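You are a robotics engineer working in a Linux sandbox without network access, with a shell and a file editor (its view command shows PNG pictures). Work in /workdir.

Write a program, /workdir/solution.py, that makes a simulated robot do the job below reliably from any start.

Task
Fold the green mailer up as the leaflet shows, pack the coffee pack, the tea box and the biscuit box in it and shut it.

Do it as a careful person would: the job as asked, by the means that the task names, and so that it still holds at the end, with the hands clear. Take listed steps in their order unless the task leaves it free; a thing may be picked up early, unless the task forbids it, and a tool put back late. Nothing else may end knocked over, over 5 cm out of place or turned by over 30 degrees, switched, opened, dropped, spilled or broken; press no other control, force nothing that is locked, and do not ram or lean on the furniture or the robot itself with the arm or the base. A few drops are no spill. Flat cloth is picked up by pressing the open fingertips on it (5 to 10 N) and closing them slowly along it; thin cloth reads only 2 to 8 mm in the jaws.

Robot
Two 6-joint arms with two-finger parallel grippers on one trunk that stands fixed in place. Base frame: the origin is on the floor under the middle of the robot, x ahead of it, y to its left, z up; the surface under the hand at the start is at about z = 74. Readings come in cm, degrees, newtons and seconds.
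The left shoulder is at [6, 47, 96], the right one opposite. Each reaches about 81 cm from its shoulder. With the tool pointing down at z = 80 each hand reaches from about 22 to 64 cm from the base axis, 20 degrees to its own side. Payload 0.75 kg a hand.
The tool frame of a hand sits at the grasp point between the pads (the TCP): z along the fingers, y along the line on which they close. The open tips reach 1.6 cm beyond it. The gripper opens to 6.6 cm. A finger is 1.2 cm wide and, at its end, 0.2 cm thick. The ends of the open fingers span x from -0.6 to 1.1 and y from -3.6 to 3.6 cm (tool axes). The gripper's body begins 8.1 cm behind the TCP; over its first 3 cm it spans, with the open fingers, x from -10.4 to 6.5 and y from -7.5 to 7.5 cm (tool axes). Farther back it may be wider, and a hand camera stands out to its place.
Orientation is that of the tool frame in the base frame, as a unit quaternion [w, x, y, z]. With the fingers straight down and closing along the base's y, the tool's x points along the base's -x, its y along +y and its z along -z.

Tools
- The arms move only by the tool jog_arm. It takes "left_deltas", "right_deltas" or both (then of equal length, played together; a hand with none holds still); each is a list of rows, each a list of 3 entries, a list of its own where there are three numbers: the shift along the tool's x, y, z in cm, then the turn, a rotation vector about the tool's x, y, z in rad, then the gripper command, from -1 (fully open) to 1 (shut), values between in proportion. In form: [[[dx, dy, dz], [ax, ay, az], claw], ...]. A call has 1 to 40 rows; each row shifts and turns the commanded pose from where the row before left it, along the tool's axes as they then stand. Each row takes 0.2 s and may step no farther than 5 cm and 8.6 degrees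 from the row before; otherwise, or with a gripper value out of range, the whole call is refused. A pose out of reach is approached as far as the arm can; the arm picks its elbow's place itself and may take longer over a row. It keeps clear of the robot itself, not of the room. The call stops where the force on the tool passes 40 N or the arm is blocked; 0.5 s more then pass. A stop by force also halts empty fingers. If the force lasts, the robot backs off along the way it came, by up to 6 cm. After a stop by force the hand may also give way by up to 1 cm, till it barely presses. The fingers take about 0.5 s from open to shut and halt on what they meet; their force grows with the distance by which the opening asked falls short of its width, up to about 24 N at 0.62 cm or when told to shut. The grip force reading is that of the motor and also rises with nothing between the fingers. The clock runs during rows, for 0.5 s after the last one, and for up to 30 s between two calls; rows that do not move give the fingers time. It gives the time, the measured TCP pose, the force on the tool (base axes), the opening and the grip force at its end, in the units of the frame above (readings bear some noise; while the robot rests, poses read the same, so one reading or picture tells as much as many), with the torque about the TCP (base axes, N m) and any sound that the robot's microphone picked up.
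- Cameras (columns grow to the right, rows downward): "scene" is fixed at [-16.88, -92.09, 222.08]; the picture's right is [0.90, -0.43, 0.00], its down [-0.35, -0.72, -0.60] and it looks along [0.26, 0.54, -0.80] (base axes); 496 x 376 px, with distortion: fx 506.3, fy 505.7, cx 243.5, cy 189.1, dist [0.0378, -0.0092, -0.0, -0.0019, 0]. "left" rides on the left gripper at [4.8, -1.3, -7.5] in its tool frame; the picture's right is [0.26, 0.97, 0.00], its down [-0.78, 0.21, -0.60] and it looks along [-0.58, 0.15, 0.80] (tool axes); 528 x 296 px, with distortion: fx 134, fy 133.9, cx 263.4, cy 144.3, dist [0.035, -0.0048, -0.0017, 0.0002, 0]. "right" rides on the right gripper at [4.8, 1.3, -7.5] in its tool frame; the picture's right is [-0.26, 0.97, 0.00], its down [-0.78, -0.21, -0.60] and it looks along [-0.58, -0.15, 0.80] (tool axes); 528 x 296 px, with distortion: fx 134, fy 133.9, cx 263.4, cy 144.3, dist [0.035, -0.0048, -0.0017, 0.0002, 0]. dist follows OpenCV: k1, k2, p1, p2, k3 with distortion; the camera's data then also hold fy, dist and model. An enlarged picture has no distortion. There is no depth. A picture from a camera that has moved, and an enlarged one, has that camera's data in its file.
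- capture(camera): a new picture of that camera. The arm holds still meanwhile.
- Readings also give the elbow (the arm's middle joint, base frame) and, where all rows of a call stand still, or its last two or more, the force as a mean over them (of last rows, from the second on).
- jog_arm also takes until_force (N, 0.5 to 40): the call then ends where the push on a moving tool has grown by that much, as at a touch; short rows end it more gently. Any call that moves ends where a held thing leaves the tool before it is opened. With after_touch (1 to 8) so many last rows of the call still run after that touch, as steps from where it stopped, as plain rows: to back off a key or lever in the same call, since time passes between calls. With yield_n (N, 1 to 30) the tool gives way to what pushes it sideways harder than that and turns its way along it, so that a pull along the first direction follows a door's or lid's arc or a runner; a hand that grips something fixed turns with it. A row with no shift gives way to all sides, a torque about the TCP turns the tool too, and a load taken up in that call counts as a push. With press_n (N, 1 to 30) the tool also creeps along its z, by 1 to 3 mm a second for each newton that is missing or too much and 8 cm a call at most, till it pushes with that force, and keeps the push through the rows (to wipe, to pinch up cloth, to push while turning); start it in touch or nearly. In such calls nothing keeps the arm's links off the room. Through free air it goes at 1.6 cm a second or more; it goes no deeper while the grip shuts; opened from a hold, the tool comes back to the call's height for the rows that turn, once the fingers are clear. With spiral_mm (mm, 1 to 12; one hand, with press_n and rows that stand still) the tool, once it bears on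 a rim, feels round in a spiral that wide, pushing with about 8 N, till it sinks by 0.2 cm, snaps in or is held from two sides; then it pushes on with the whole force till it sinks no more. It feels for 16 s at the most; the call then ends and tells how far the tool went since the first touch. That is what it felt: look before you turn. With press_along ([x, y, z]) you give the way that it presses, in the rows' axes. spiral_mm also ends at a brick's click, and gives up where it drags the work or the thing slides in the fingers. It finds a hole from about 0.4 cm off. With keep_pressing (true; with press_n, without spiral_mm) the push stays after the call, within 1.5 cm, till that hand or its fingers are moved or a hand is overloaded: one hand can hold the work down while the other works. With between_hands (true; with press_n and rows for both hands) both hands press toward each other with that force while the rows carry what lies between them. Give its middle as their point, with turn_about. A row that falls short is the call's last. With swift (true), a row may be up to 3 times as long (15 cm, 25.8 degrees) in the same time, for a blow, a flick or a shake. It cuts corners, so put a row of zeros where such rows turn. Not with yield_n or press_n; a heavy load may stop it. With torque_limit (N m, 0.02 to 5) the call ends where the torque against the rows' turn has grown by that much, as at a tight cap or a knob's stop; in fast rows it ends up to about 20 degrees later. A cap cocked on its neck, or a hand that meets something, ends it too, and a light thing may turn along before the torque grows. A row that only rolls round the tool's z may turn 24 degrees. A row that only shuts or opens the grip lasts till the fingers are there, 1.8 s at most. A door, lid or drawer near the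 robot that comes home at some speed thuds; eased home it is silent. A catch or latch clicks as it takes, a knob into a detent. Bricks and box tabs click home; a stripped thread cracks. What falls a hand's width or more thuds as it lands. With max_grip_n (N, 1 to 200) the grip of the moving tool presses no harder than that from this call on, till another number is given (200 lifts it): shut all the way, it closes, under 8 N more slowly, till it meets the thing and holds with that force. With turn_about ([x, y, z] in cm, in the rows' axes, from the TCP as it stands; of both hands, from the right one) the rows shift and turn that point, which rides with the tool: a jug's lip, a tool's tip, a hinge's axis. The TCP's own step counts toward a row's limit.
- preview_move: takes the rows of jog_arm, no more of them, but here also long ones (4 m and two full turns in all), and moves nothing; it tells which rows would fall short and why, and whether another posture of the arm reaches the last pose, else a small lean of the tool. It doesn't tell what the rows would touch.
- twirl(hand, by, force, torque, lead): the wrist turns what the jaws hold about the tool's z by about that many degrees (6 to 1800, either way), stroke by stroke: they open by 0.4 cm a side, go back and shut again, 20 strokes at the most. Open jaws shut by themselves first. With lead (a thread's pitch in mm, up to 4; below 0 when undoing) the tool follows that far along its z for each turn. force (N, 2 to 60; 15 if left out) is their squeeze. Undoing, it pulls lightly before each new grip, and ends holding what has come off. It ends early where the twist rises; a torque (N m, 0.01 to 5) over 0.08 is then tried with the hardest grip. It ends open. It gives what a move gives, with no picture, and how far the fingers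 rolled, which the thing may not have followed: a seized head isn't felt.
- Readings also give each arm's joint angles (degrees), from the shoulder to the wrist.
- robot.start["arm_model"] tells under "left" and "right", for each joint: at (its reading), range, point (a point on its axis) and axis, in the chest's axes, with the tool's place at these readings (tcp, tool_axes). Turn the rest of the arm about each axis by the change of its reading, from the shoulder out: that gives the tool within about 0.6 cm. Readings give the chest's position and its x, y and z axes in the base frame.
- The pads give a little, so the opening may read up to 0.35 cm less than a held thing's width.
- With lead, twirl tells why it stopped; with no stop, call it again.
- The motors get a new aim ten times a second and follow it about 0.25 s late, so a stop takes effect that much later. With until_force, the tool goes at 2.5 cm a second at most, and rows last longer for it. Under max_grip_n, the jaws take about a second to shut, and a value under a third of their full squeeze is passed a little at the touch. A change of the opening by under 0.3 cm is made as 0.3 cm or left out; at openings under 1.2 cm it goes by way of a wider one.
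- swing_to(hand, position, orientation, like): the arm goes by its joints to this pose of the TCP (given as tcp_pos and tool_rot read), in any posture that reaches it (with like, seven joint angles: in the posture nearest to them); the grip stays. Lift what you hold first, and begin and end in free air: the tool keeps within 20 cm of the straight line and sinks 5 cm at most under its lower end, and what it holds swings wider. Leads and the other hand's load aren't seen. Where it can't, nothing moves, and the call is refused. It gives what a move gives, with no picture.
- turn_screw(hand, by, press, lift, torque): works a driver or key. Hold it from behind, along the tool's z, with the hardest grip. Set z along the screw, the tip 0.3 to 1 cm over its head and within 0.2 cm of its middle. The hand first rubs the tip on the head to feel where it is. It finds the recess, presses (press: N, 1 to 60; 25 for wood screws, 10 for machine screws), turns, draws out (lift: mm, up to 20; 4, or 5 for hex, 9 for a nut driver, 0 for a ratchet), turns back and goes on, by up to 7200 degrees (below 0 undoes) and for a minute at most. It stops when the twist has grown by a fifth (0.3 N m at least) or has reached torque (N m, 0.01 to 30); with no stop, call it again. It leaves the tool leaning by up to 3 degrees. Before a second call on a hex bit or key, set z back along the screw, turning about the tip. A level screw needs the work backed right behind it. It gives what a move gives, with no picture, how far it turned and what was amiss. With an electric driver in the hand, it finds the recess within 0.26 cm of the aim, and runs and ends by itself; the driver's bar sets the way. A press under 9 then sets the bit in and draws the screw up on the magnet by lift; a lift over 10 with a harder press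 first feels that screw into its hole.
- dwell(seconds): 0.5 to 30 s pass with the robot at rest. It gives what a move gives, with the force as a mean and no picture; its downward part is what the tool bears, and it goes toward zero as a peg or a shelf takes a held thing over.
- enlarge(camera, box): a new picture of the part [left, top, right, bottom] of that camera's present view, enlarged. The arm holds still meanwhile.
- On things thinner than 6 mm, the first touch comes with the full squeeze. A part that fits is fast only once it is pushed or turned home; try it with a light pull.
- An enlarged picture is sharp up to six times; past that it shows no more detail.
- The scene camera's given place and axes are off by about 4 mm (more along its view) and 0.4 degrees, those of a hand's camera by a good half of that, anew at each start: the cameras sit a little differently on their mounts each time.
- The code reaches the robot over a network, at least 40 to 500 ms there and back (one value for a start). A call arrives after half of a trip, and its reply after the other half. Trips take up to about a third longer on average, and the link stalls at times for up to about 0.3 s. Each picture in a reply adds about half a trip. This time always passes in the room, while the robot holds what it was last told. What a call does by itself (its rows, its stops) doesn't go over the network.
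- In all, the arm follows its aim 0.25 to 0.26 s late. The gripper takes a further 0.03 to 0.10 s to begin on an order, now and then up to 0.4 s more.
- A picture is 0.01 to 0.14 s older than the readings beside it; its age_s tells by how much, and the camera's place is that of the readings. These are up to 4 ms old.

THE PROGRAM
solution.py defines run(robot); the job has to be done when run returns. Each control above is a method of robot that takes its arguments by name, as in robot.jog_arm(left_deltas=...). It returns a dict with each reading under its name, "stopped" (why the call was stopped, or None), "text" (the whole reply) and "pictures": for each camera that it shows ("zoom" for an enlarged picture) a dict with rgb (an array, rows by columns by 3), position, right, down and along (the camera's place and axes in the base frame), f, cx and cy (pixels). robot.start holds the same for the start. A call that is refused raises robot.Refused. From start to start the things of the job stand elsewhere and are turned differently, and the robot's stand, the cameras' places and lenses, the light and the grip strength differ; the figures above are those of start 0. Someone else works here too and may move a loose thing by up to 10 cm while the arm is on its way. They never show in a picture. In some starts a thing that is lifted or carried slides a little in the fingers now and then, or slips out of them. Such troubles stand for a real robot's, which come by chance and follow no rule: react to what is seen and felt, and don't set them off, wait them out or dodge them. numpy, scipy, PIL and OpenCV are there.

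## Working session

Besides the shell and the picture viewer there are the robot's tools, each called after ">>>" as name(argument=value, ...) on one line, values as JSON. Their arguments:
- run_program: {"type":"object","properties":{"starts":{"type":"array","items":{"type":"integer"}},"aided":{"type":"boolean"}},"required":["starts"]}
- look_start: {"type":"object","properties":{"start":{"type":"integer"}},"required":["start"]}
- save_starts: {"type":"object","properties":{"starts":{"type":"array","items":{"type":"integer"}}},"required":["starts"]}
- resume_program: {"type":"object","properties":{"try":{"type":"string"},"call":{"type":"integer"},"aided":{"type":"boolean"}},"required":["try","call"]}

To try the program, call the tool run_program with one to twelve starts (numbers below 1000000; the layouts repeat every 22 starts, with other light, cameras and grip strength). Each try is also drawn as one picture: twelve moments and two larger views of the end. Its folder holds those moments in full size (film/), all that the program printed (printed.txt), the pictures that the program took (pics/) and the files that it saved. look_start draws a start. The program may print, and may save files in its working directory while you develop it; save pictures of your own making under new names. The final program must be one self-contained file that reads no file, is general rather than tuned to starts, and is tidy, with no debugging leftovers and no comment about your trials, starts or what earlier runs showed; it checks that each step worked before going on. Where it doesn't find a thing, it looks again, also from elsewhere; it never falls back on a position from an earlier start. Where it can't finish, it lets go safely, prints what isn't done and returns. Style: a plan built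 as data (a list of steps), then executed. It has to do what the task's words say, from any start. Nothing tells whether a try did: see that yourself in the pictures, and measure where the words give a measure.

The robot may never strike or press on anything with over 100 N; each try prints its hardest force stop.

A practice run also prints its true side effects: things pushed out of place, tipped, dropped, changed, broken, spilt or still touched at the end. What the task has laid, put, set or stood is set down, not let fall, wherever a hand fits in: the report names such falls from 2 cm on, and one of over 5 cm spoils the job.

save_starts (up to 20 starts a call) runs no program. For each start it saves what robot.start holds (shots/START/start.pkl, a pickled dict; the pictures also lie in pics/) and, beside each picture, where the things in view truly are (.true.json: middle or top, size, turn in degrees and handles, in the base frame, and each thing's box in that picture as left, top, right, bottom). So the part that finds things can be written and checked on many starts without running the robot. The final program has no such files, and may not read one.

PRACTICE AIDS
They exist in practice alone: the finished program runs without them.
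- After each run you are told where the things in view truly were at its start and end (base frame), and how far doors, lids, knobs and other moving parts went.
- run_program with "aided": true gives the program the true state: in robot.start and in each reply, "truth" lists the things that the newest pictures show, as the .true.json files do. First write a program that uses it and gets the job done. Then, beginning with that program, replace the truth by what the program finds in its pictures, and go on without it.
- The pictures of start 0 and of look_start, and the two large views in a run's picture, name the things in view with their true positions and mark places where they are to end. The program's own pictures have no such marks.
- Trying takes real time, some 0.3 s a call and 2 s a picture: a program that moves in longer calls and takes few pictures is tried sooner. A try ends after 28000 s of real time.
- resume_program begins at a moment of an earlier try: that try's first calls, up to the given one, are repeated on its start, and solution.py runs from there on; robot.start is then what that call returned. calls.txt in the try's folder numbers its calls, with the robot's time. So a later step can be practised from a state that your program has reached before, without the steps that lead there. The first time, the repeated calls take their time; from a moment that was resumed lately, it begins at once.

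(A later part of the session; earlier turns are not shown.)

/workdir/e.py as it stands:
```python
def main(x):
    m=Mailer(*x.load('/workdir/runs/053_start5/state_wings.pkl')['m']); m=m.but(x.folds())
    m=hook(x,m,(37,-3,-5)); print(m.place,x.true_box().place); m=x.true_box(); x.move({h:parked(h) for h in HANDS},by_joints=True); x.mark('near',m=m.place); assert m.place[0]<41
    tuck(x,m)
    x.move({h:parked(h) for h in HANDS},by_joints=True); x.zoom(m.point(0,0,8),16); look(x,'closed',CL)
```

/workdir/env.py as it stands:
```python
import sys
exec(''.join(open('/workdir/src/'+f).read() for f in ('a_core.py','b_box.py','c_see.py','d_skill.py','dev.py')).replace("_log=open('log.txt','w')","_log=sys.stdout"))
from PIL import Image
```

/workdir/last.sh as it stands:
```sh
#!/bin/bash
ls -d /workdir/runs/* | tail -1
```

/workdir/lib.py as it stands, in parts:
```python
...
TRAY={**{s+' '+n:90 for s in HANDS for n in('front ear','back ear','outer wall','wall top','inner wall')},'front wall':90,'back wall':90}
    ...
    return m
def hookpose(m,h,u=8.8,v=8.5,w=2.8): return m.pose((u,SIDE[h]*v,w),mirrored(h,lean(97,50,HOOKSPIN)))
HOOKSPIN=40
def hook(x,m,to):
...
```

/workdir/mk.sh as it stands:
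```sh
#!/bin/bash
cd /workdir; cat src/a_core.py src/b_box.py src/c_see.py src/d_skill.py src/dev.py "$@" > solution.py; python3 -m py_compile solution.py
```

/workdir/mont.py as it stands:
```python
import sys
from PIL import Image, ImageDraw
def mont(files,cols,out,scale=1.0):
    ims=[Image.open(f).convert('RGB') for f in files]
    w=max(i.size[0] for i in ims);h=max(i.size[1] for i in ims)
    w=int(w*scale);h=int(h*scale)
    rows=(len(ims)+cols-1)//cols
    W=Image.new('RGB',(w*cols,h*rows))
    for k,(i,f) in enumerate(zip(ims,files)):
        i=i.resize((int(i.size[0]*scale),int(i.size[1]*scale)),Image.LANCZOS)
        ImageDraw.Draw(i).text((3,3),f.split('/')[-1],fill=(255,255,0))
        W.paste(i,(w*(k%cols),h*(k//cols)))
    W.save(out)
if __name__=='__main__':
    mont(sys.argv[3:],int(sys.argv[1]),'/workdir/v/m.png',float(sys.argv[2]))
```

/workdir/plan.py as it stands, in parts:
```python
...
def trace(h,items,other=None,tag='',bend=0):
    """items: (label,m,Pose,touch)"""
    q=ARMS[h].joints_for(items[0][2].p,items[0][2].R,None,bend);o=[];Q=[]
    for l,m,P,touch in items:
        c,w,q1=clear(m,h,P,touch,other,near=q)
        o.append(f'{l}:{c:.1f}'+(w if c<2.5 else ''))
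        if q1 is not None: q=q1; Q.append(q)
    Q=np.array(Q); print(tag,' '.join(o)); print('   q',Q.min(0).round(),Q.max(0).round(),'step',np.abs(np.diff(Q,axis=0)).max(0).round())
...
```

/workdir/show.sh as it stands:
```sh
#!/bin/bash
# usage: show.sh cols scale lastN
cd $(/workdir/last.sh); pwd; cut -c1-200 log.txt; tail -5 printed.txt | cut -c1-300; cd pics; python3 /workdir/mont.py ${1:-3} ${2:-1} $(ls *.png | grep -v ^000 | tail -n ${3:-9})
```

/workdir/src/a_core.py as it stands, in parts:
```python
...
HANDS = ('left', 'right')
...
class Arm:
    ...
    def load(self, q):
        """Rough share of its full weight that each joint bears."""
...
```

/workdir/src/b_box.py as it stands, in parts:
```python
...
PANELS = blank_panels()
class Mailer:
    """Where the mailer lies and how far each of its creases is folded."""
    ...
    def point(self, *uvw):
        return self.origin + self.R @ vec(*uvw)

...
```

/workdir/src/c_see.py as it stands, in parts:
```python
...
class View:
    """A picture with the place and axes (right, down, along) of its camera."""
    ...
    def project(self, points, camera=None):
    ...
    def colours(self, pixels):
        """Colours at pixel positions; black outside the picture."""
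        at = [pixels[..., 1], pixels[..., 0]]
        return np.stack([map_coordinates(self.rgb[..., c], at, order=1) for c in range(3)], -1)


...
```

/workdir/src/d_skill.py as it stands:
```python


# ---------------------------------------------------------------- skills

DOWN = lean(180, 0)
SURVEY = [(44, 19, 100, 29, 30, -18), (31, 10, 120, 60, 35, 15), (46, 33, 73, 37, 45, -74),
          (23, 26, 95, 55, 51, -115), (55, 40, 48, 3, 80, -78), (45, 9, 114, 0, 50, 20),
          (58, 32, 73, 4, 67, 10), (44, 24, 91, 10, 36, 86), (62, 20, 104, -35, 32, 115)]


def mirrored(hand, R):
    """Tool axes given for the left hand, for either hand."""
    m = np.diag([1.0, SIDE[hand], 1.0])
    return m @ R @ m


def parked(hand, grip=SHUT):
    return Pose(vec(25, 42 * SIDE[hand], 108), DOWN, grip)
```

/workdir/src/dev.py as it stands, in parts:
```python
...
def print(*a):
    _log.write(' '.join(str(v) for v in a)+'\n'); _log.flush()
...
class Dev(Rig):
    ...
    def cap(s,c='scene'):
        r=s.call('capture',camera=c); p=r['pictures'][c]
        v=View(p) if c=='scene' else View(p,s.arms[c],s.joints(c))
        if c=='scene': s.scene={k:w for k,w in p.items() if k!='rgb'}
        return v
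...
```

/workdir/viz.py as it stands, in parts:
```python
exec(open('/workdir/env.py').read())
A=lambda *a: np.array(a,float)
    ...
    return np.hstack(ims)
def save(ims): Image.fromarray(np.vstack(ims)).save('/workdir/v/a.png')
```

View /workdir/v/m.png

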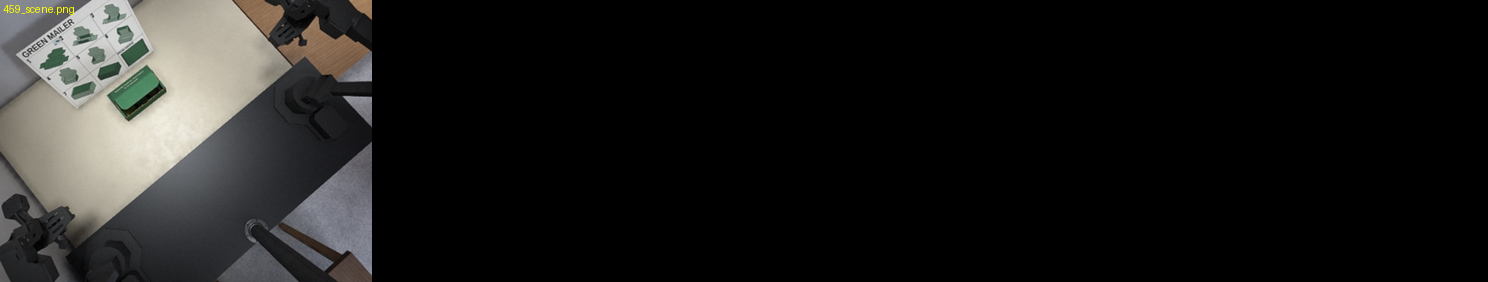

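```bash
cd /workdir; cat > t1.py <<'EOF'
exec(open('/workdir/plan.py').read())
F={**TRAY,'flap':54,'lid':37,'left wing':87,'right wing':87}
for HOOKSPIN in (0,15,25):
  for h in HANDS:
    it=[(str(pl),mm,hookpose(mm,h,9.0),[]) for pl in ((51.5,0,0),(45,-2,-3),(37,-3,-5)) for mm in [Mailer(*pl,F)]]; mm=it[-1][1]
    it+=[('o',mm,hookpose(mm,h,10,14),[]),('o',mm,hookpose(mm,h,10,17,12),[])]
    trace(h,it,tag=f'{HOOKSPIN}')
EOF
python3 t1.py
```

```text
0 (51.5, 0, 0):-0.6rail-leaflet (45, -2, -3):0.2fing--LOW (37, -3, -5):0.2fing--LOW o:3.4 o:7.0
   q [  23.   33.   50.   57.   40. -120.] [ 33.  65.  94.  76.  52. -92.] step [ 7. 13. 19. 12.  6. 13.]
0 (51.5, 0, 0):-0.7rail-leaflet (45, -2, -3):0.2fing+-ROW (37, -3, -5):0.2fing+-ROW o:3.4 o:7.5
   q [  16.   22.   50.   57.   36. -137.] [ 28.  65. 114.  94.  52. -92.] step [ 8. 16. 33. 20. 11. 21.]
15 (51.5, 0, 0):-0.1fing--LOW (45, -2, -3):-0.1fing--LOW (37, -3, -5):-0.1fing--LOW o:3.1 o:7.0
   q [  23.   33.   50.   57.   40. -135.] [  33.   65.   94.   76.   52. -107.] step [ 7. 13. 19. 12.  6. 13.]
15 (51.5, 0, 0):-0.1fing+-ROW (45, -2, -3):-0.1fing+-ROW (37, -3, -5):-0.1fing+-ROW o:3.1 o:7.5
   q [  16.   22.   50.   57.   36. -152.] [  28.   65.  115.   94.   52. -107.] step [ 8. 15. 33. 21. 11. 21.]
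25 (51.5, 0, 0):-0.1fing--LOW (45, -2, -3):-0.1fing--LOW (37, -3, -5):-0.1fing--LOW o:3.0 o:7.0
   q [  23.   33.   50.   57.   40. -145.] [  33.   65.   94.   76.   52. -117.] step [ 7. 13. 19. 12.  6. 13.]
25 (51.5, 0, 0):-0.1fing+-ROW (45, -2, -3):-0.1fing+-ROW (37, -3, -5):-0.1fing+-ROW o:2.0joint o:5.5
   q [  16.   22.   50.   57.   36. -162.] [  28.   65.  115.   94.   52. -117.] step [ 8. 15. 33. 21. 10. 21.]
```

```bash
cd /workdir; sed -i "s/^HOOKSPIN=40/HOOKSPIN=15/; s/def hookpose(m,h,u=8.8/def hookpose(m,h,u=9.1/" lib.py; ./mk.sh lib.py e.py
```

```text
(no output)
```

>>> resume_program(try="053_start5", call=392, aided=true)

```text
start 5: the program ran to its end; ended at 980 s after 31 calls; force stops 0; side effects: none; picture: runs/057_start5/film.png
truly, at the start (base frame, cm): green mailer middle [28.8, 5.4, 74.1], turned -80.0 degrees; coffee pack middle [33.4, 35.1, 75.6], turned -163.0 degrees; green mailer inside top [29.2, 5.5, 74.3], turned -80.0 degrees; tea box middle [45.6, 30.5, 75.5], turned -164.0 degrees; biscuit box middle [27.5, -37.1, 75.3], turned -123.0 degrees; green mailer right outer wall middle [31.1, -7.9, 74.1], turned to 0.0 degrees (shut 90.0, open 0.0); green mailer right back ear middle [40.0, -5.6, 74.1], turned to 0.0 degrees (shut 90.0, open 0.0); green mailer right wall top middle [31.7, -11.3, 74.1], turned to 0.0 degrees (shut 90.0, open 0.0); green mailer right inner wall middle [32.3, -14.7, 74.1], turned to 0.0 degrees (shut 90.0, open 0.0); green mailer right front ear middle [22.0, -8.7, 74.1], turned to -0.0 degrees (shut 90.0, open 0.0); green mailer back wall middle [38.0, 7.0, 74.1], turned to -0.0 degrees (shut 90.0, open 0.0); green mailer right lid wing middle [49.1, -2.8, 74.1],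 turned to 0.0 degrees (shut 90.0, open 0.0); green mailer front wall middle [19.7, 3.9, 74.1], turned to 0.0 degrees (shut 90.0, open 0.0); green mailer left back ear middle [35.7, 19.5, 74.1], turned to 0.0 degrees (shut 90.0, open 0.0); green mailer lid middle [47.0, 8.5, 74.1], turned to -0.0 degrees (shut 90.0, open 0.0); green mailer left inner wall middle [25.4, 25.5, 74.1], turned to 0.0 degrees (shut 90.0, open 0.0)
truly, at the end (base frame, cm): green mailer middle [37.1, -2.4, 74.1], turned -95.0 degrees; tea box middle [36.1, 4.3, 75.8], turned 85.0 degrees; biscuit box middle [36.6, -8.3, 75.6], turned -94.0 degrees; green mailer right wall top middle [36.3, -12.4, 80.4], turned to 94.8 degrees (shut 90.0, open 0.0); green mailer right lid wing middle [36.0, -11.6, 79.6], turned to 88.7 degrees (shut 90.0, open 0.0); green mailer right outer wall middle [36.2, -12.8, 77.3], turned to 89.6 degrees (shut 90.0, open 0.0); green mailer right inner wall middle [36.3, -12.0, 77.3], turned to 84.6 degrees (shut 90.0, open 0.0)
truly, parts that move: green mailer right outer wall turns from 90 (shut) to 0 (open) degrees: 0 at the start, 0 to 89.6 on the way, 89.6 at the end; green mailer right back ear turns from 90 (shut) to 0 (open) degrees: 0 at the start, 0 to 89.6 on the way, 89.5 at the end; green mailer right wall top turns from 90 (shut) to 0 (open) degrees: 0 at the start, 0 to 94.9 on the way, 94.8 at the end; green mailer right inner wall turns from 90 (shut) to 0 (open) degrees: 0 at the start, 0 to 84.6 on the way, 84.6 at the end; green mailer right front ear turns from 90 (shut) to 0 (open) degrees: -0 at the start, -0 to -0 on the way, -0 at the end; green mailer back wall turns from 90 (shut) to 0 (open) degrees: -0 at the start, -0 to 90.9 on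 the way, 90.2 at the end; green mailer right lid wing turns from 90 (shut) to 0 (open) degrees: 0 at the start, 0 to 88.7 on the way, 88.7 at the end; green mailer front wall turns from 90 (shut) to 0 (open) degrees: 0 at the start, 0 to 89.5 on the way, 89.3 at the end
```

```bash
cd /workdir; ./show.sh 4 .75 12 | sed "s/'//g"
```

```text
/workdir/runs/057_start5
 #395 l tip=[9.36 8.87 2.42] goal=[9.1 8.5 2.8] F=[ 8. -3. -5.] w=0.0
 #395 r tip=[ 9.39 -8.7   2.7 ] goal=[ 9.1 -8.5  2.8] F=[ 6.  2. -5.] w=0.0
moved #397 t=904 {LID: 36.3, FLAP: 53.8, LW: 86.1, RW: 86.1} [37.6, -2.6, 74.1] -5.0 0
[37. -3. -5.] [37.85 -3.05 -5.3 ]
MARK near call 398
stop #401 t=918 {LID: 36.3, FLAP: 53.8, LW: 86.1, RW: 86.1} [37.5, -2.6, 74.1] -5.0 0
flap #403 t=922 {LID: 56.2, FLAP: 105.8, LW: 88.2, RW: 88.2} [37.5, -2.7, 74.1] -5.0 0
tucked #406 t=925 {LID: 66.8, FLAP: 109.3, LW: 88.4, RW: 88.4} [37.5, -2.8, 74.1] -5.0 0
  STOP 408 stopped in row 4 (left hand): the held thing left the tool; the commanded pose is now the 
off #410 t=928 {LID: 66.7, FLAP: 103.3, LW: 88.5, RW: 88.5} [37.4, -2.5, 74.1] -5.0 0
shut #414 t=938 {LID: 76.8, FLAP: 99.3, LW: 88.7, RW: 88.7} [37.4, -2.6, 74.1] -5.0 0
 #414 l tip=[-3.19 -0.24  8.71] goal=[-3.85  0.    6.7 ] F=[ 1.  3. 25.] w=0.0
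held #416 t=954 {LID: 76.8, FLAP: 99.3, LW: 88.7, RW: 88.7} [37.4, -2.6, 74.1] -5.0 0
let go #418 t=957 {LID: 76.6, FLAP: 99.4, LW: 88.7, RW: 88.7} [37.1, -2.4, 74.1] -5.0 0
later #420 t=973 {LID: 76.6, FLAP: 99.4, LW: 88.7, RW: 88.7} [37.1, -2.4, 74.1] -5.0 0
closed #423 t=980 {LID: (76.6), FLAP: (99.4), LW: (88.7), RW: 88.7} [37.1, -2.4, 74.1] -5.0 0
```

View /workdir/v/m.png

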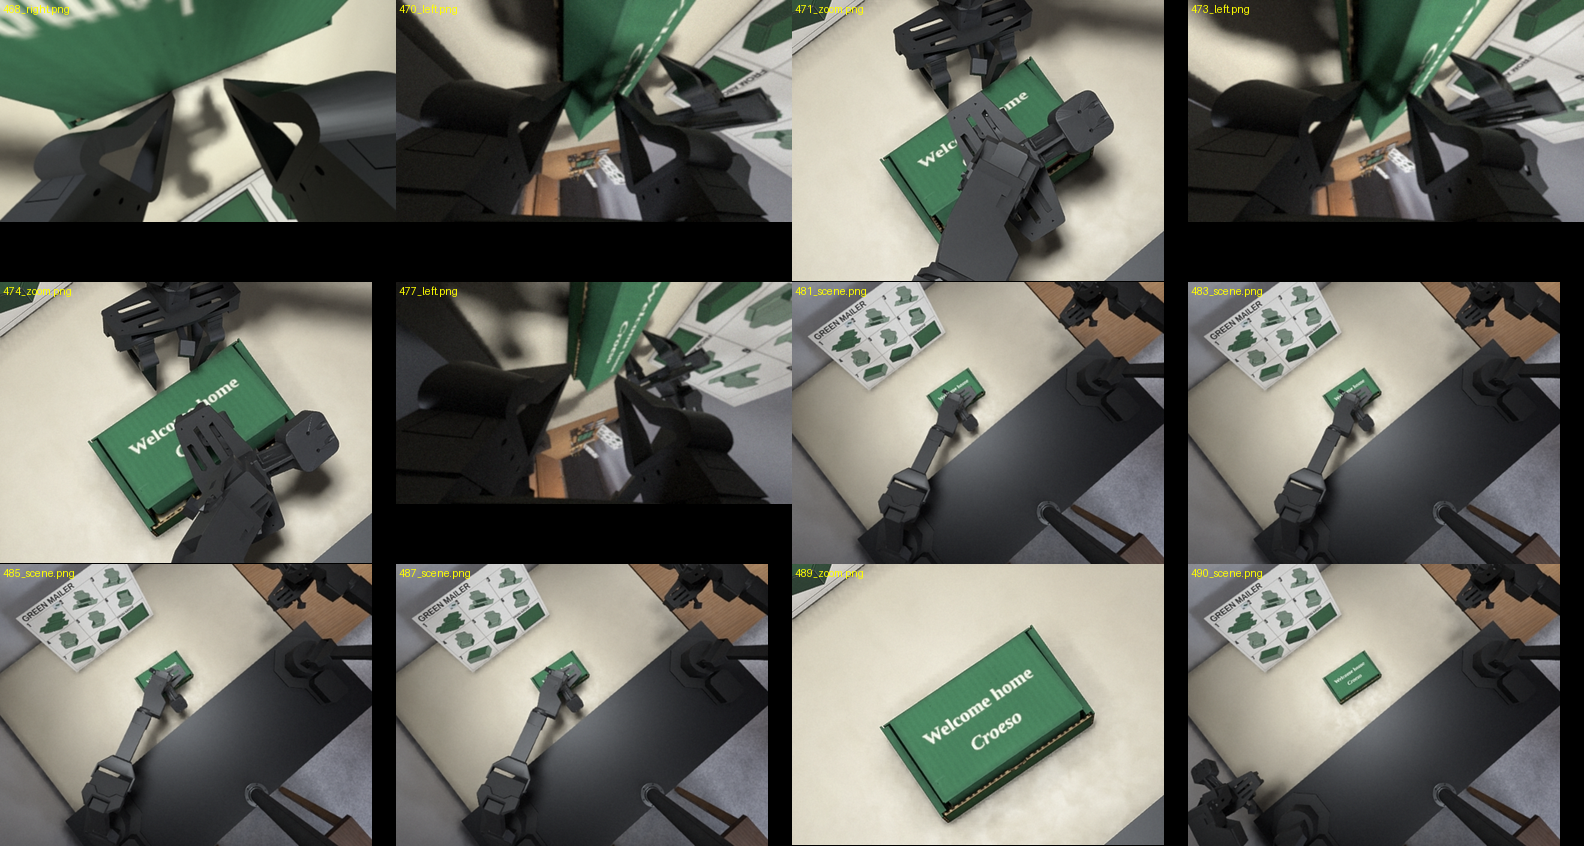

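```bash
cd /workdir; for r in 012 034 039 040 045 046 048 050; do echo "#### $r"; awk '/^def main/{p=1} p' runs/${r}_start5/solution.py | cut -c1-260; done
```

```text
#### 012
def main(x):
    print(os.getcwd(), os.path.exists('/workdir/runs/011_start5/cal.pkl'))
    for h in HANDS:
        x.swing(h,parked(h)); print(h,x.joints(h)-x.goal[h])
    x.move({h:parked(h) for h in HANDS},rest=3)
    for h in HANDS: print(h,x.joints(h)-x.goal[h])
    m,sc=find_blank([x.cap()]); print(m.place,sc); x.angles()
    V=[]
    for h in HANDS:
        for q in SURVEY:
            x.move({h:Pose(*x.arms[h].read_pose(vec(*q)),SHUT)},by_joints=True,rest=1)
            print(h,x.joints(h)-x.goal[h],x.pose(h).p-x.target(h).p,x.pose(h).p); x.learn(h); V.append(x.cap(h))
        x.move({h:parked(h)},by_joints=True,rest=1); x.learn(h)
    m,res=calibrate(x.arms,V,m); print(m.place,[(len(r),round(float(r.std()),2)) for r in res])
    for h in HANDS: print(x.arms[h].errors); print(x.arms[h].lag.gain.T)
    x.mark('cal',m=m.place)
    P=lambda m,w:{h:m.pose((0,8*SIDE[h],w),mirrored(h,lean(90,28))) for h in HANDS}
    x.move(P(m,14),by_joints=True)
    for w in (2,0.3,0,-0.3):
        x.move(P(m,w),step=1.5,rest=1)
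        for h in HANDS: x.st(m,h)
    for f in (0.25,0.5,0.75,1):
        c=Mailer(*(m.place*(1-f)+f*vec(30,-4,0)))
        x.move(P(c,-0.3),step=0.5,rest=1)
        for h in HANDS: x.st(c,h)
    x.move(P(c,10)); x.cap(); x.angles()
    x.mark('drag',m=c.place)
#### 034
def main(x):
    m=Mailer(*x.load('/workdir/runs/012_start5/state_drag.pkl')['m'])
    m=ups(x,x.see(m))
    assert m.folds['back wall']>60
    m=drag(x,m,(44.5,-3,0),v=13.5,u=-1,F=8); m=x.see(m)
    x.mark('bw',m=m.place)
    m=front(x,m)
    x.mark('fw',m=m.place); look(x,'end',EARS)
#### 039
def main(x):
    m=Mailer(*x.load('/workdir/runs/034_start5/state_bw.pkl')['m']); m=m.but(x.folds())
    m=x.see(m)
    m=front(x,m); assert m.folds['front wall']>55
    x.mark('fw',m=m.place); look(x,'end',EARS)
    for h in ('right','left'):
        o=OTHER[h]; s=SIDE[h]
        x.move({h:parked(h)},by_joints=True)
        m=clamp(x,m,o); m=carry(x,m,o,(42,-2,-12*s))
        x.move({h:m.pose((-3,s*19,16),mirrored(h,lean(90,15,-90)))},by_joints=True)
        m=x.see(m,[h])
        ear(x,m,h,1,158); m=m.but(x.folds()); ear(x,m,h,-1,152); m=m.but(x.folds())
        if h=='right': unclamp(x,m,o); x.move({o:parked(o)},by_joints=True); look(x,'free',EARS,h); m=m.but(x.folds())
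    x.mark('ears',m=m.place); look(x,'end',EARS)
#### 040
def main(x):
    m=Mailer(*x.load('/workdir/runs/039_start5/state_fw.pkl')['m']); m=m.but(x.folds())
    for h in ('right','left'):
        o=OTHER[h]; s=SIDE[h]
        x.move({h:parked(h)},by_joints=True)
        m=clamp(x,m,o); m=carry(x,m,o,(42,-2,-12*s))
        x.move({h:m.pose((-3,s*19,16),mirrored(h,lean(90,15,-90)))},by_joints=True)
        m=x.see(m,[h])
        ear(x,m,h,1,158); m=m.but(x.folds()); ear(x,m,h,-1,152); m=m.but(x.folds())
        if h=='right': unclamp(x,m,o); x.move({o:parked(o)},by_joints=True); look(x,'free',EARS,h); m=m.but(x.folds())
    x.mark('ears',m=m.place); look(x,'end',EARS)
    x.move({h:m.pose((-3,s*19,16),mirrored(h,lean(90,15,-90)))},by_joints=True)
    m=x.see(m,[h])
    sweep(x,m,h); x.mark('swept',m=m.place)
    roll(x,m,h); x.mark('rolled',m=m.place)
#### 045
def main(x):
    m=Mailer(*x.load('/workdir/runs/040_start5/state_swept.pkl')['m']); m=m.but(x.folds()); h='left'; o='right'
    x.move({o:x.target(o)._replace(push=-6*Z)},rest=2)
    roll(x,m,h); seat(x,m,h); x.mark('left',m=m.place)
    x.move({h:parked(h)},by_joints=True)
    unclamp(x,m,o); x.move({o:parked(o)},by_joints=True); look(x,'free',EARS); m=m.but(x.folds())
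    h,o,s='right','left',-1
    m=clamp(x,m,o); m=carry(x,m,o,(42,-2,-12*s))
    x.move({h:m.pose((-3,s*19,16),mirrored(h,lean(90,15,-90)))},by_joints=True)
    m=x.see(m,[h])
    sweep(x,m,h); x.mark('swept',m=m.place)
    roll(x,m,h); seat(x,m,h); x.move({h:parked(h)},by_joints=True)
    m=carry(x,m,o,(42,-2,0)); unclamp(x,m,o); x.move({o:parked(o)},by_joints=True); look(x,'free',EARS)
    x.mark('tray',m=m.place); x.zoom(m.point(0,0,8),20)
#### 046
def main(x):
    m=Mailer(*x.load('/workdir/runs/045_start5/state_left.pkl')['m']); m=m.but(x.folds()); h='left'; o='right'
    P=lambda p,off=.3,dw=0: m.pose(lidpt(p,11,5,off)+Z*dw,tilt(-45,20,-90))
    x.move({h:m.pose((-5,12,20),tilt(-45,20,-90))},by_joints=True)
    x.move({h:[P(p) for p in (15,0,-15,-30,-45,-60)]},step=2,rest=1); look(x,'back',['lid','back wall','flap'])
    x.call('dwell',seconds=8)
    x.move({h:[P(p) for p in (-30,0,15)]},step=2)
    x.move({h:parked(h)},by_joints=True)
    unclamp(x,m,o); x.move({o:parked(o)},by_joints=True); look(x,'free',EARS); m=m.but(x.folds())
    h,o,s='right','left',-1
    m=clamp(x,m,o); m=carry(x,m,o,(42,-2,-12*s))
    x.move({h:m.pose((-3,s*19,16),mirrored(h,lean(90,15,-90)))},by_joints=True)
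    m=x.see(m,[h])
    sweep(x,m,h); x.mark('swept',m=m.place)
    roll(x,m,h,u=-2); seat(x,m,h); x.move({h:parked(h)},by_joints=True)
    m=carry(x,m,o,(42,-2,0)); unclamp(x,m,o); x.move({o:parked(o)},by_joints=True); look(x,'free',EARS)
    x.mark('tray',m=m.place); x.zoom(m.point(0,0,8),20)
#### 048
def main(x):
    x.load('/workdir/runs/046_start5/state_tray.pkl'); x.cap()
    for h in ('left','right'): x.swing(h,parked(h))
    m=Mailer(40.14,.29,-.09,x.folds())
    shove(x,m,'left','biscuit box',3.5,6.2)
    pack(x,m,'left','tea box',3.4,2.1); x.move({'left':parked('left')},by_joints=True)
    shove(x,m,'right','tea box',3.4,6.1); x.move({'right':parked('right')},by_joints=True)
    pack(x,m,'left','coffee pack',-.1,1.5); item(x,m,'left','tea box'); item(x,m,'left','biscuit box')
    x.move({'left':parked('left')},by_joints=True); x.zoom(m.point(0,0,8),20)
    m=m.but(x.folds()); x.mark('packed',m=m.place)
    flapfold(x,m); x.move({'left':parked('left')},by_joints=True); x.zoom(m.point(0,0,8),20)
    m=m.but(x.folds()); x.mark('flap',m=m.place)
    wings(x,m); x.zoom(m.point(0,0,8),20)
    m=m.but(x.folds()); x.mark('wings',m=m.place)
    tuck(x,m); x.move({h:parked(h) for h in HANDS},by_joints=True); x.zoom(m.point(0,0,8),20); look(x,'end',CL)
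#### 050
def main(x):
    m=Mailer(*x.load('/workdir/runs/048_start5/state_packed.pkl')['m']); m=m.but(x.folds()); x.n=345
    clamp(x,m,'right',4.3)
    flapfold(x,m,top=120); m=m.but(x.folds())
    unclamp(x,m,'right',4.3,90); x.move({h:parked(h) for h in HANDS},by_joints=True); x.mark('flap',m=m.place)
    crease(x,m)
    x.move({h:parked(h) for h in HANDS},by_joints=True); x.zoom(m.point(0,0,8),20)
    m=m.but(x.folds()); x.mark('creased',m=m.place); assert min(m.folds['left wing'],m.folds['right wing'])>45
    wings(x,m); x.zoom(m.point(0,0,8),20)
    m=m.but(x.folds()); x.mark('wings',m=m.place); assert m.folds['lid']>15
    tuck(x,m); x.move({h:parked(h) for h in HANDS},by_joints=True); x.zoom(m.point(0,0,8),20); look(x,'end',CL)
```

```bash
cd /workdir; for r in 034 039 040 045 046; do echo "#### $r"; grep -v "tip=" runs/${r}_start5/log.txt | sed "s/'//g" | cut -c1-150 | grep -E "rest|back |held|seated|MARK|place|STOP|TEXT" | head -14; done
```

```text
#### 034
    place [30.73 -2.43  5.33]
    place [30.72 -2.53  5.93]
MARK fork134 call 78
held #89 t=200 {BW: 160.3, LID: -10.5, RW: 21.0, LBE: -71.9, RBE: -71.9} [30.1, -1.9, 74.1] 5.0 0
back #95 t=216 {BW: (94.6), LID: (1.1), RW: 15.7, LBE: -39.7, RBE: -39.7} [29.5, -2.1, 74.2] 5.0 0
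    place [29.91 -2.41  4.42]
    place [42.78 -2.66  1.42]
MARK bw call 104
held #123 t=272 {FW: 0.4, LFE: 0.3, RFE: 0.1, BW: 84.2} [42.6, -2.3, 74.1] 2.0 0
back #125 t=276 {FW: 0.4, LFE: 0.3, RFE: (0.1), BW: 84.2} [42.6, -2.3, 74.1] 2.0 0
    place [42.85 -2.78  1.84]
MARK fw call 128
#### 039
    place [42.79 -2.65  1.34]
    place [42.72 -2.86  2.21]
held #130 t=282 {FW: 129.4, LFE: 0.2, RFE: 0.1, BW: 88.0} [42.8, -2.3, 74.1] 3.0 0
back #132 t=284 {FW: 76.2, LFE: 0.2, RFE: (0.1), BW: 88.0} [42.8, -2.3, 74.2] 3.0 0
    place [42.95 -2.74  2.05]
MARK fw call 135
    place [42.28 -1.7  11.93]
right back ear 90 #146 t=317 {LBE: (-39.5), RBE: -40.1, LFE: 0.2, RFE: 0.1, FW: 88.3, BW: 83.8, LID: (0.4)} [41.9, -1.2, 74.2] 13.0 1
right back ear top #149 t=330 {LBE: (-39.5), RBE: -40.1, LFE: 0.2, RFE: 0.1, FW: 87.4, BW: 83.8, LID: 0.3} [41.9, -1.2, 74.3] 13.0 1
right back ear rest #151 t=334 {LBE: (-39.5), RBE: -40.1, LFE: 0.2, RFE: 0.1, FW: 87.2, BW: 83.8, LID: (0.3)} [41.9, -1.3, 74.3] 13.0 2
right front ear rest #159 t=360 {LBE: (-39.4), RBE: -40.0, LFE: 0.2, RFE: 93.8, FW: 86.1, BW: 84.3, LID: (0.3)} [41.9, -1.3, 74.4] 13.0 3
    place [ 42.27  -2.15 -11.92]
left back ear 90 #173 t=389 {LBE: -40.1, RBE: (-39.7), LFE: (0.2), RFE: 93.7, FW: 89.1, BW: 83.8, LID: 0.3} [41.9, -1.8, 74.2] -12.0 0
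left back ear top #176 t=402 {LBE: -40.1, RBE: (-39.7), LFE: (0.2), RFE: 93.7, FW: 88.1, BW: 83.8, LID: 0.3} [41.9, -1.8, 74.3] -12.0 1
#### 040
    place [42.14 -1.77 11.27]
right back ear 90 #145 t=317 {LBE: (-39.6), RBE: 71.2, LFE: 0.2, RFE: 0.1, FW: 89.0, BW: 89.3, LID: (0.3)} [41.8, -1.3, 74.2] 12.0 0
right back ear top #148 t=330 {LBE: (-39.6), RBE: 142.4, LFE: 0.2, RFE: 0.1, FW: 88.0, BW: 82.5, LID: 0.3} [41.9, -1.3, 74.3] 13.0 1
right back ear rest #150 t=333 {LBE: (-39.6), RBE: 84.2, LFE: 0.2, RFE: 0.1, FW: 87.7, BW: 83.2, LID: (0.3)} [41.9, -1.3, 74.4] 12.0 2
right front ear rest #158 t=359 {LBE: (-37.9), RBE: 84.1, LFE: 0.2, RFE: 94.4, FW: 86.5, BW: 84.1, LID: (0.3)} [41.9, -1.4, 74.5] 12.0 3
    place [ 42.17  -2.25 -11.88]
left back ear 90 #172 t=388 {LBE: 72.5, RBE: 84.0, LFE: 0.2, RFE: 94.3, FW: 89.2, BW: 88.1, LID: (0.3)} [41.9, -1.8, 74.2] -12.0 0
left back ear top #175 t=401 {LBE: 145.2, RBE: 84.0, LFE: 0.2, RFE: 94.3, FW: 88.1, BW: 78.8, LID: 0.2} [42.0, -1.9, 74.3] -13.0 1
left back ear rest #177 t=404 {LBE: 86.4, RBE: 84.0, LFE: 0.2, RFE: 94.3, FW: 88.0, BW: 78.8, LID: (0.2)} [41.9, -1.9, 74.3] -12.0 1
left front ear rest #185 t=430 {LBE: 86.4, RBE: 84.0, LFE: 93.3, RFE: 94.3, FW: 87.1, BW: 79.4, LID: (0.2)} [41.9, -1.8, 74.4] -12.0 2
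MARK ears call 185
    place [ 42.32  -2.22 -11.36]
rest #200 t=460 {LOW: 50.4, LWT: 43.5, LIW: 20.2, LFE: 93.3, LBE: (95.1), FW: 88.3, BW: 82.5, LID: (-0.7)} [41.9, -2.0, 74.5] -12.0 2
MARK swept call 200
#### 045
  TEXT 208 [heard: click, click]
seated #220 t=494 {LOW: 89.6, LWT: 89.5, LIW: 89.8, LFE: 89.5, LBE: 89.5, FW: 89.5, BW: (88.2), LID: -0.5} [41.7, -1.8, 74.1] -11.0 0
MARK left call 220
    place [41.92 -1.9  11.73]
  STOP 240 stopped in row 9 (right hand): the force on the tool passed its limit at 40 N (the reading
    sweep(x,m,h); x.mark(swept,m=m.place)
    x.move({h:[P(*p) for p in [(6.2,8.8,-2.5),(5.2,6.4,-2.5),(5.5,5.0,-2.5)]]},step=1.2,rest=1); look(x,over,C,h)
    self.play({h: t[1:] + t[-1:] * rest for h, t in tracks.items()})
#### 046
back #223 t=505 {LID: -53.2, BW: 84.3, FLAP: -0.4} [41.7, -1.8, 74.1] -11.0 0
    place [42.28 -1.61 10.08]
rest #249 t=570 {ROW: 51.0, RWT: 57.6, RIW: 1.8, RFE: 92.6, RBE: (85.4), FW: 89.9, BW: 88.0, LID: (-30.1)} [41.6, -1.3, 74.1] 12.0 0
MARK swept call 249
  TEXT 256 [heard: click, click]
  STOP 258 stopped in row 1 (right hand): the force on the tool passed its limit at 40 N (the reading
seated #268 t=602 {ROW: 89.6, RWT: 80.7, RIW: 98.5, RFE: 89.6, RBE: 89.5, FW: 89.8, BW: 89.3, LID: (-30.1)} [41.5, -1.4, 74.2] 12.0 0
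MARK tray call 275
```

```bash
cd /workdir; cat > t2.py <<'EOF'
exec(open('/workdir/env.py').read())
import json,glob
ims=[]
for s in range(20):
    T={}
    for f in glob.glob(f'/workdir/shots/{s}/pics/*.true.json'):
        t=json.load(open(f)); t=t if isinstance(t,list) else t.get('things',t)
        for a in t: T[a['name']]=a
    o=f'{s:2d} '
    im=np.full((260,200,3),255,np.uint8); px=lambda p:np.int32(np.c_[100-p[:,1]*1.6,150-(p[:,0]-15)*2*1.0]*1)
    im=np.full((170,300,3),255,np.uint8); px=lambda p:np.int32(np.c_[150-p[:,1]*2.4,165-(p[:,0]-8)*2.4])
    for n in ('green mailer','coffee pack','tea box','biscuit box','leaflet'):
        if n in T:
            a=T[n]; o+=f" {n[:3]} {a['centre'][0]:.0f},{a['centre'][1]:.0f},{a['yaw']:.0f}"
            if n=='green mailer':
                m=Mailer(*a['centre'][:2],a['yaw']+90)
                for p in PANELS.values(): cv2.fillPoly(im,[px(np.array([m.point(*q,0) for q in p.outline]))],(60,170,90))
                m=Mailer(31,0,0)
                for p in PANELS.values(): cv2.polylines(im,[px(np.array([m.point(*q,0) for q in p.outline]))],True,(0,0,0))
            elif n!='leaflet':
                m=Mailer(*a['centre'][:2],a['yaw']); cv2.fillPoly(im,[px(np.array([m.point(i*2.5,j*4.4,0) for i,j in((1,1),(1,-1),(-1,-1),(-1,1))]))],{'c':(110,60,30),'t':(230,200,0),'b':(220,0,0)}[n[0]])
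    cv2.polylines(im,[px(np.array([[17,-60],[17,60]]))],False,(90,90,90)); cv2.putText(im,str(s),(3,14),0,.5,(0,0,0)); ims.append(im); print(o)
Image.fromarray(np.vstack([np.hstack(ims[i:i+5]) for i in range(0,20,5)])).save('/workdir/v/a.png')
EOF
python3 t2.py; ls shots/3/pics
```

```text
 0  gre 30,1,-100 cof 25,30,113 tea 41,31,127 bis 29,-35,3
 1  gre 35,-2,-111 cof 42,43,-16 tea 49,26,-111 bis 30,-36,163
 2  gre 30,3,-118 cof 23,33,137 tea 49,33,-95 bis 48,-32,161
 3  gre 24,0,-85 cof 29,36,-63 tea 52,28,-49 bis 43,-30,104
 4  gre 30,0,-85 cof 29,34,-122 tea 55,29,-99 bis 22,-35,107
 5  gre 29,5,-80 cof 33,35,-163 tea 46,30,-164 bis 28,-37,-123
 6  gre 32,2,-85 cof 25,38,31 tea 43,31,-96 bis 26,-30,51
 7  gre 28,7,-102 cof 33,40,173 tea 47,24,-134 bis 42,-36,-155
 8  gre 30,6,-71 cof 23,40,10 tea 40,36,-162 bis 51,-34,173
 9  gre 32,9,-117 cof 31,45,71 tea 50,34,-74 bis 44,-33,13
10  gre 29,-3,-58 cof 52,28,-131 tea 32,35,66 bis 34,-32,34
11  gre 31,1,-102 cof 29,32,-63 tea 51,23,84 bis 38,-30,-126
12  gre 29,4,-110 cof 32,44,153 tea 24,33,-99 bis 29,-31,-78
13  gre 27,2,-96 cof 23,34,-172 tea 56,26,-170 bis 36,-34,124
14  gre 23,2,-87 cof 28,35,-55 tea 50,24,-42 bis 35,-32,-60
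15  gre 30,1,-89 cof 29,33,150 tea 44,32,-93 bis 42,-30,-145
16  gre 34,9,-82 cof 54,33,-35 tea 37,48,-147 bis 49,-30,145
17  gre 34,4,-54 cof 34,44,26 tea 35,33,-93 bis 25,-39,66
18  gre 34,-4,-118 cof 22,31,-8 tea 42,30,116 bis 41,-32,48
19  gre 33,5,-91 cof 50,28,28 tea 36,44,-127 bis 30,-30,4
000_left.json
000_left.png
000_left.true.json
000_right.json
000_right.png
000_right.true.json
000_scene.json
000_scene.png
000_scene.true.json
```

View /workdir/v/a.png

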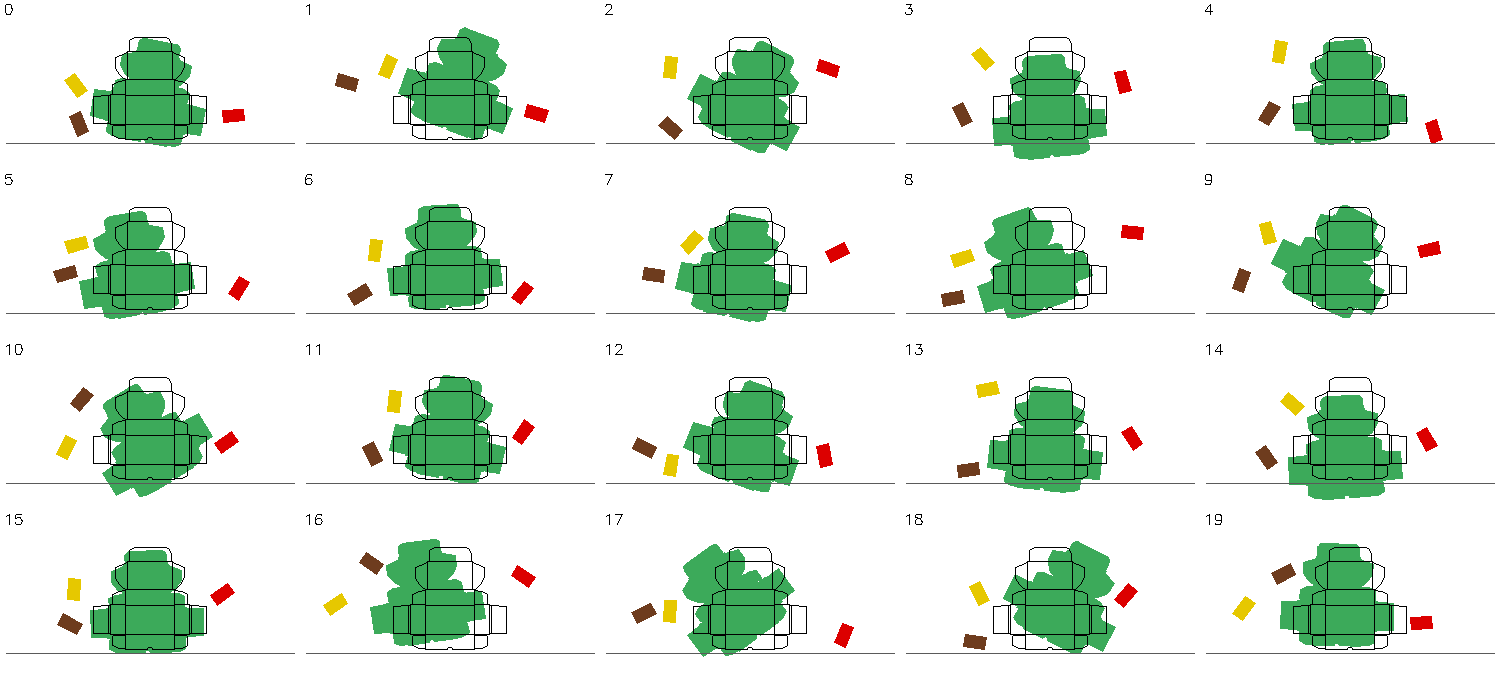

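```bash
cd /workdir; cat > t2.py <<'EOF'
exec(open('/workdir/env.py').read())
import json,glob
ims=[]
for s in range(20):
    st=pickle.load(open(f'/workdir/shots/{s}/start.pkl','rb')); v=View(st['pictures']['scene'])
    xs,ys=np.arange(85,5,-.45),np.arange(68,-68,-.45)
    g=np.stack(np.meshgrid(xs,ys,[74.],indexing='ij'),-1)[:,:,0]
    im=np.ascontiguousarray(v.colours(v.project(g)).astype(np.uint8))
    for y in (-50,50): cv2.line(im,(int((68-y)/.45),0),(int((68-y)/.45),200),(255,0,255))
    cv2.line(im,(0,int(23/.45)),(400,int(23/.45)),(0,0,255))
    cv2.putText(im,f'{s} {v.camera[0].round().astype(int)}',(3,170),0,.4,(255,255,0)); ims.append(im)
Image.fromarray(np.vstack([np.hstack(ims[i:i+5]) for i in range(0,20,5)])).save('/workdir/v/a.png')
EOF
python3 t2.py
```

```text
(no output)
```

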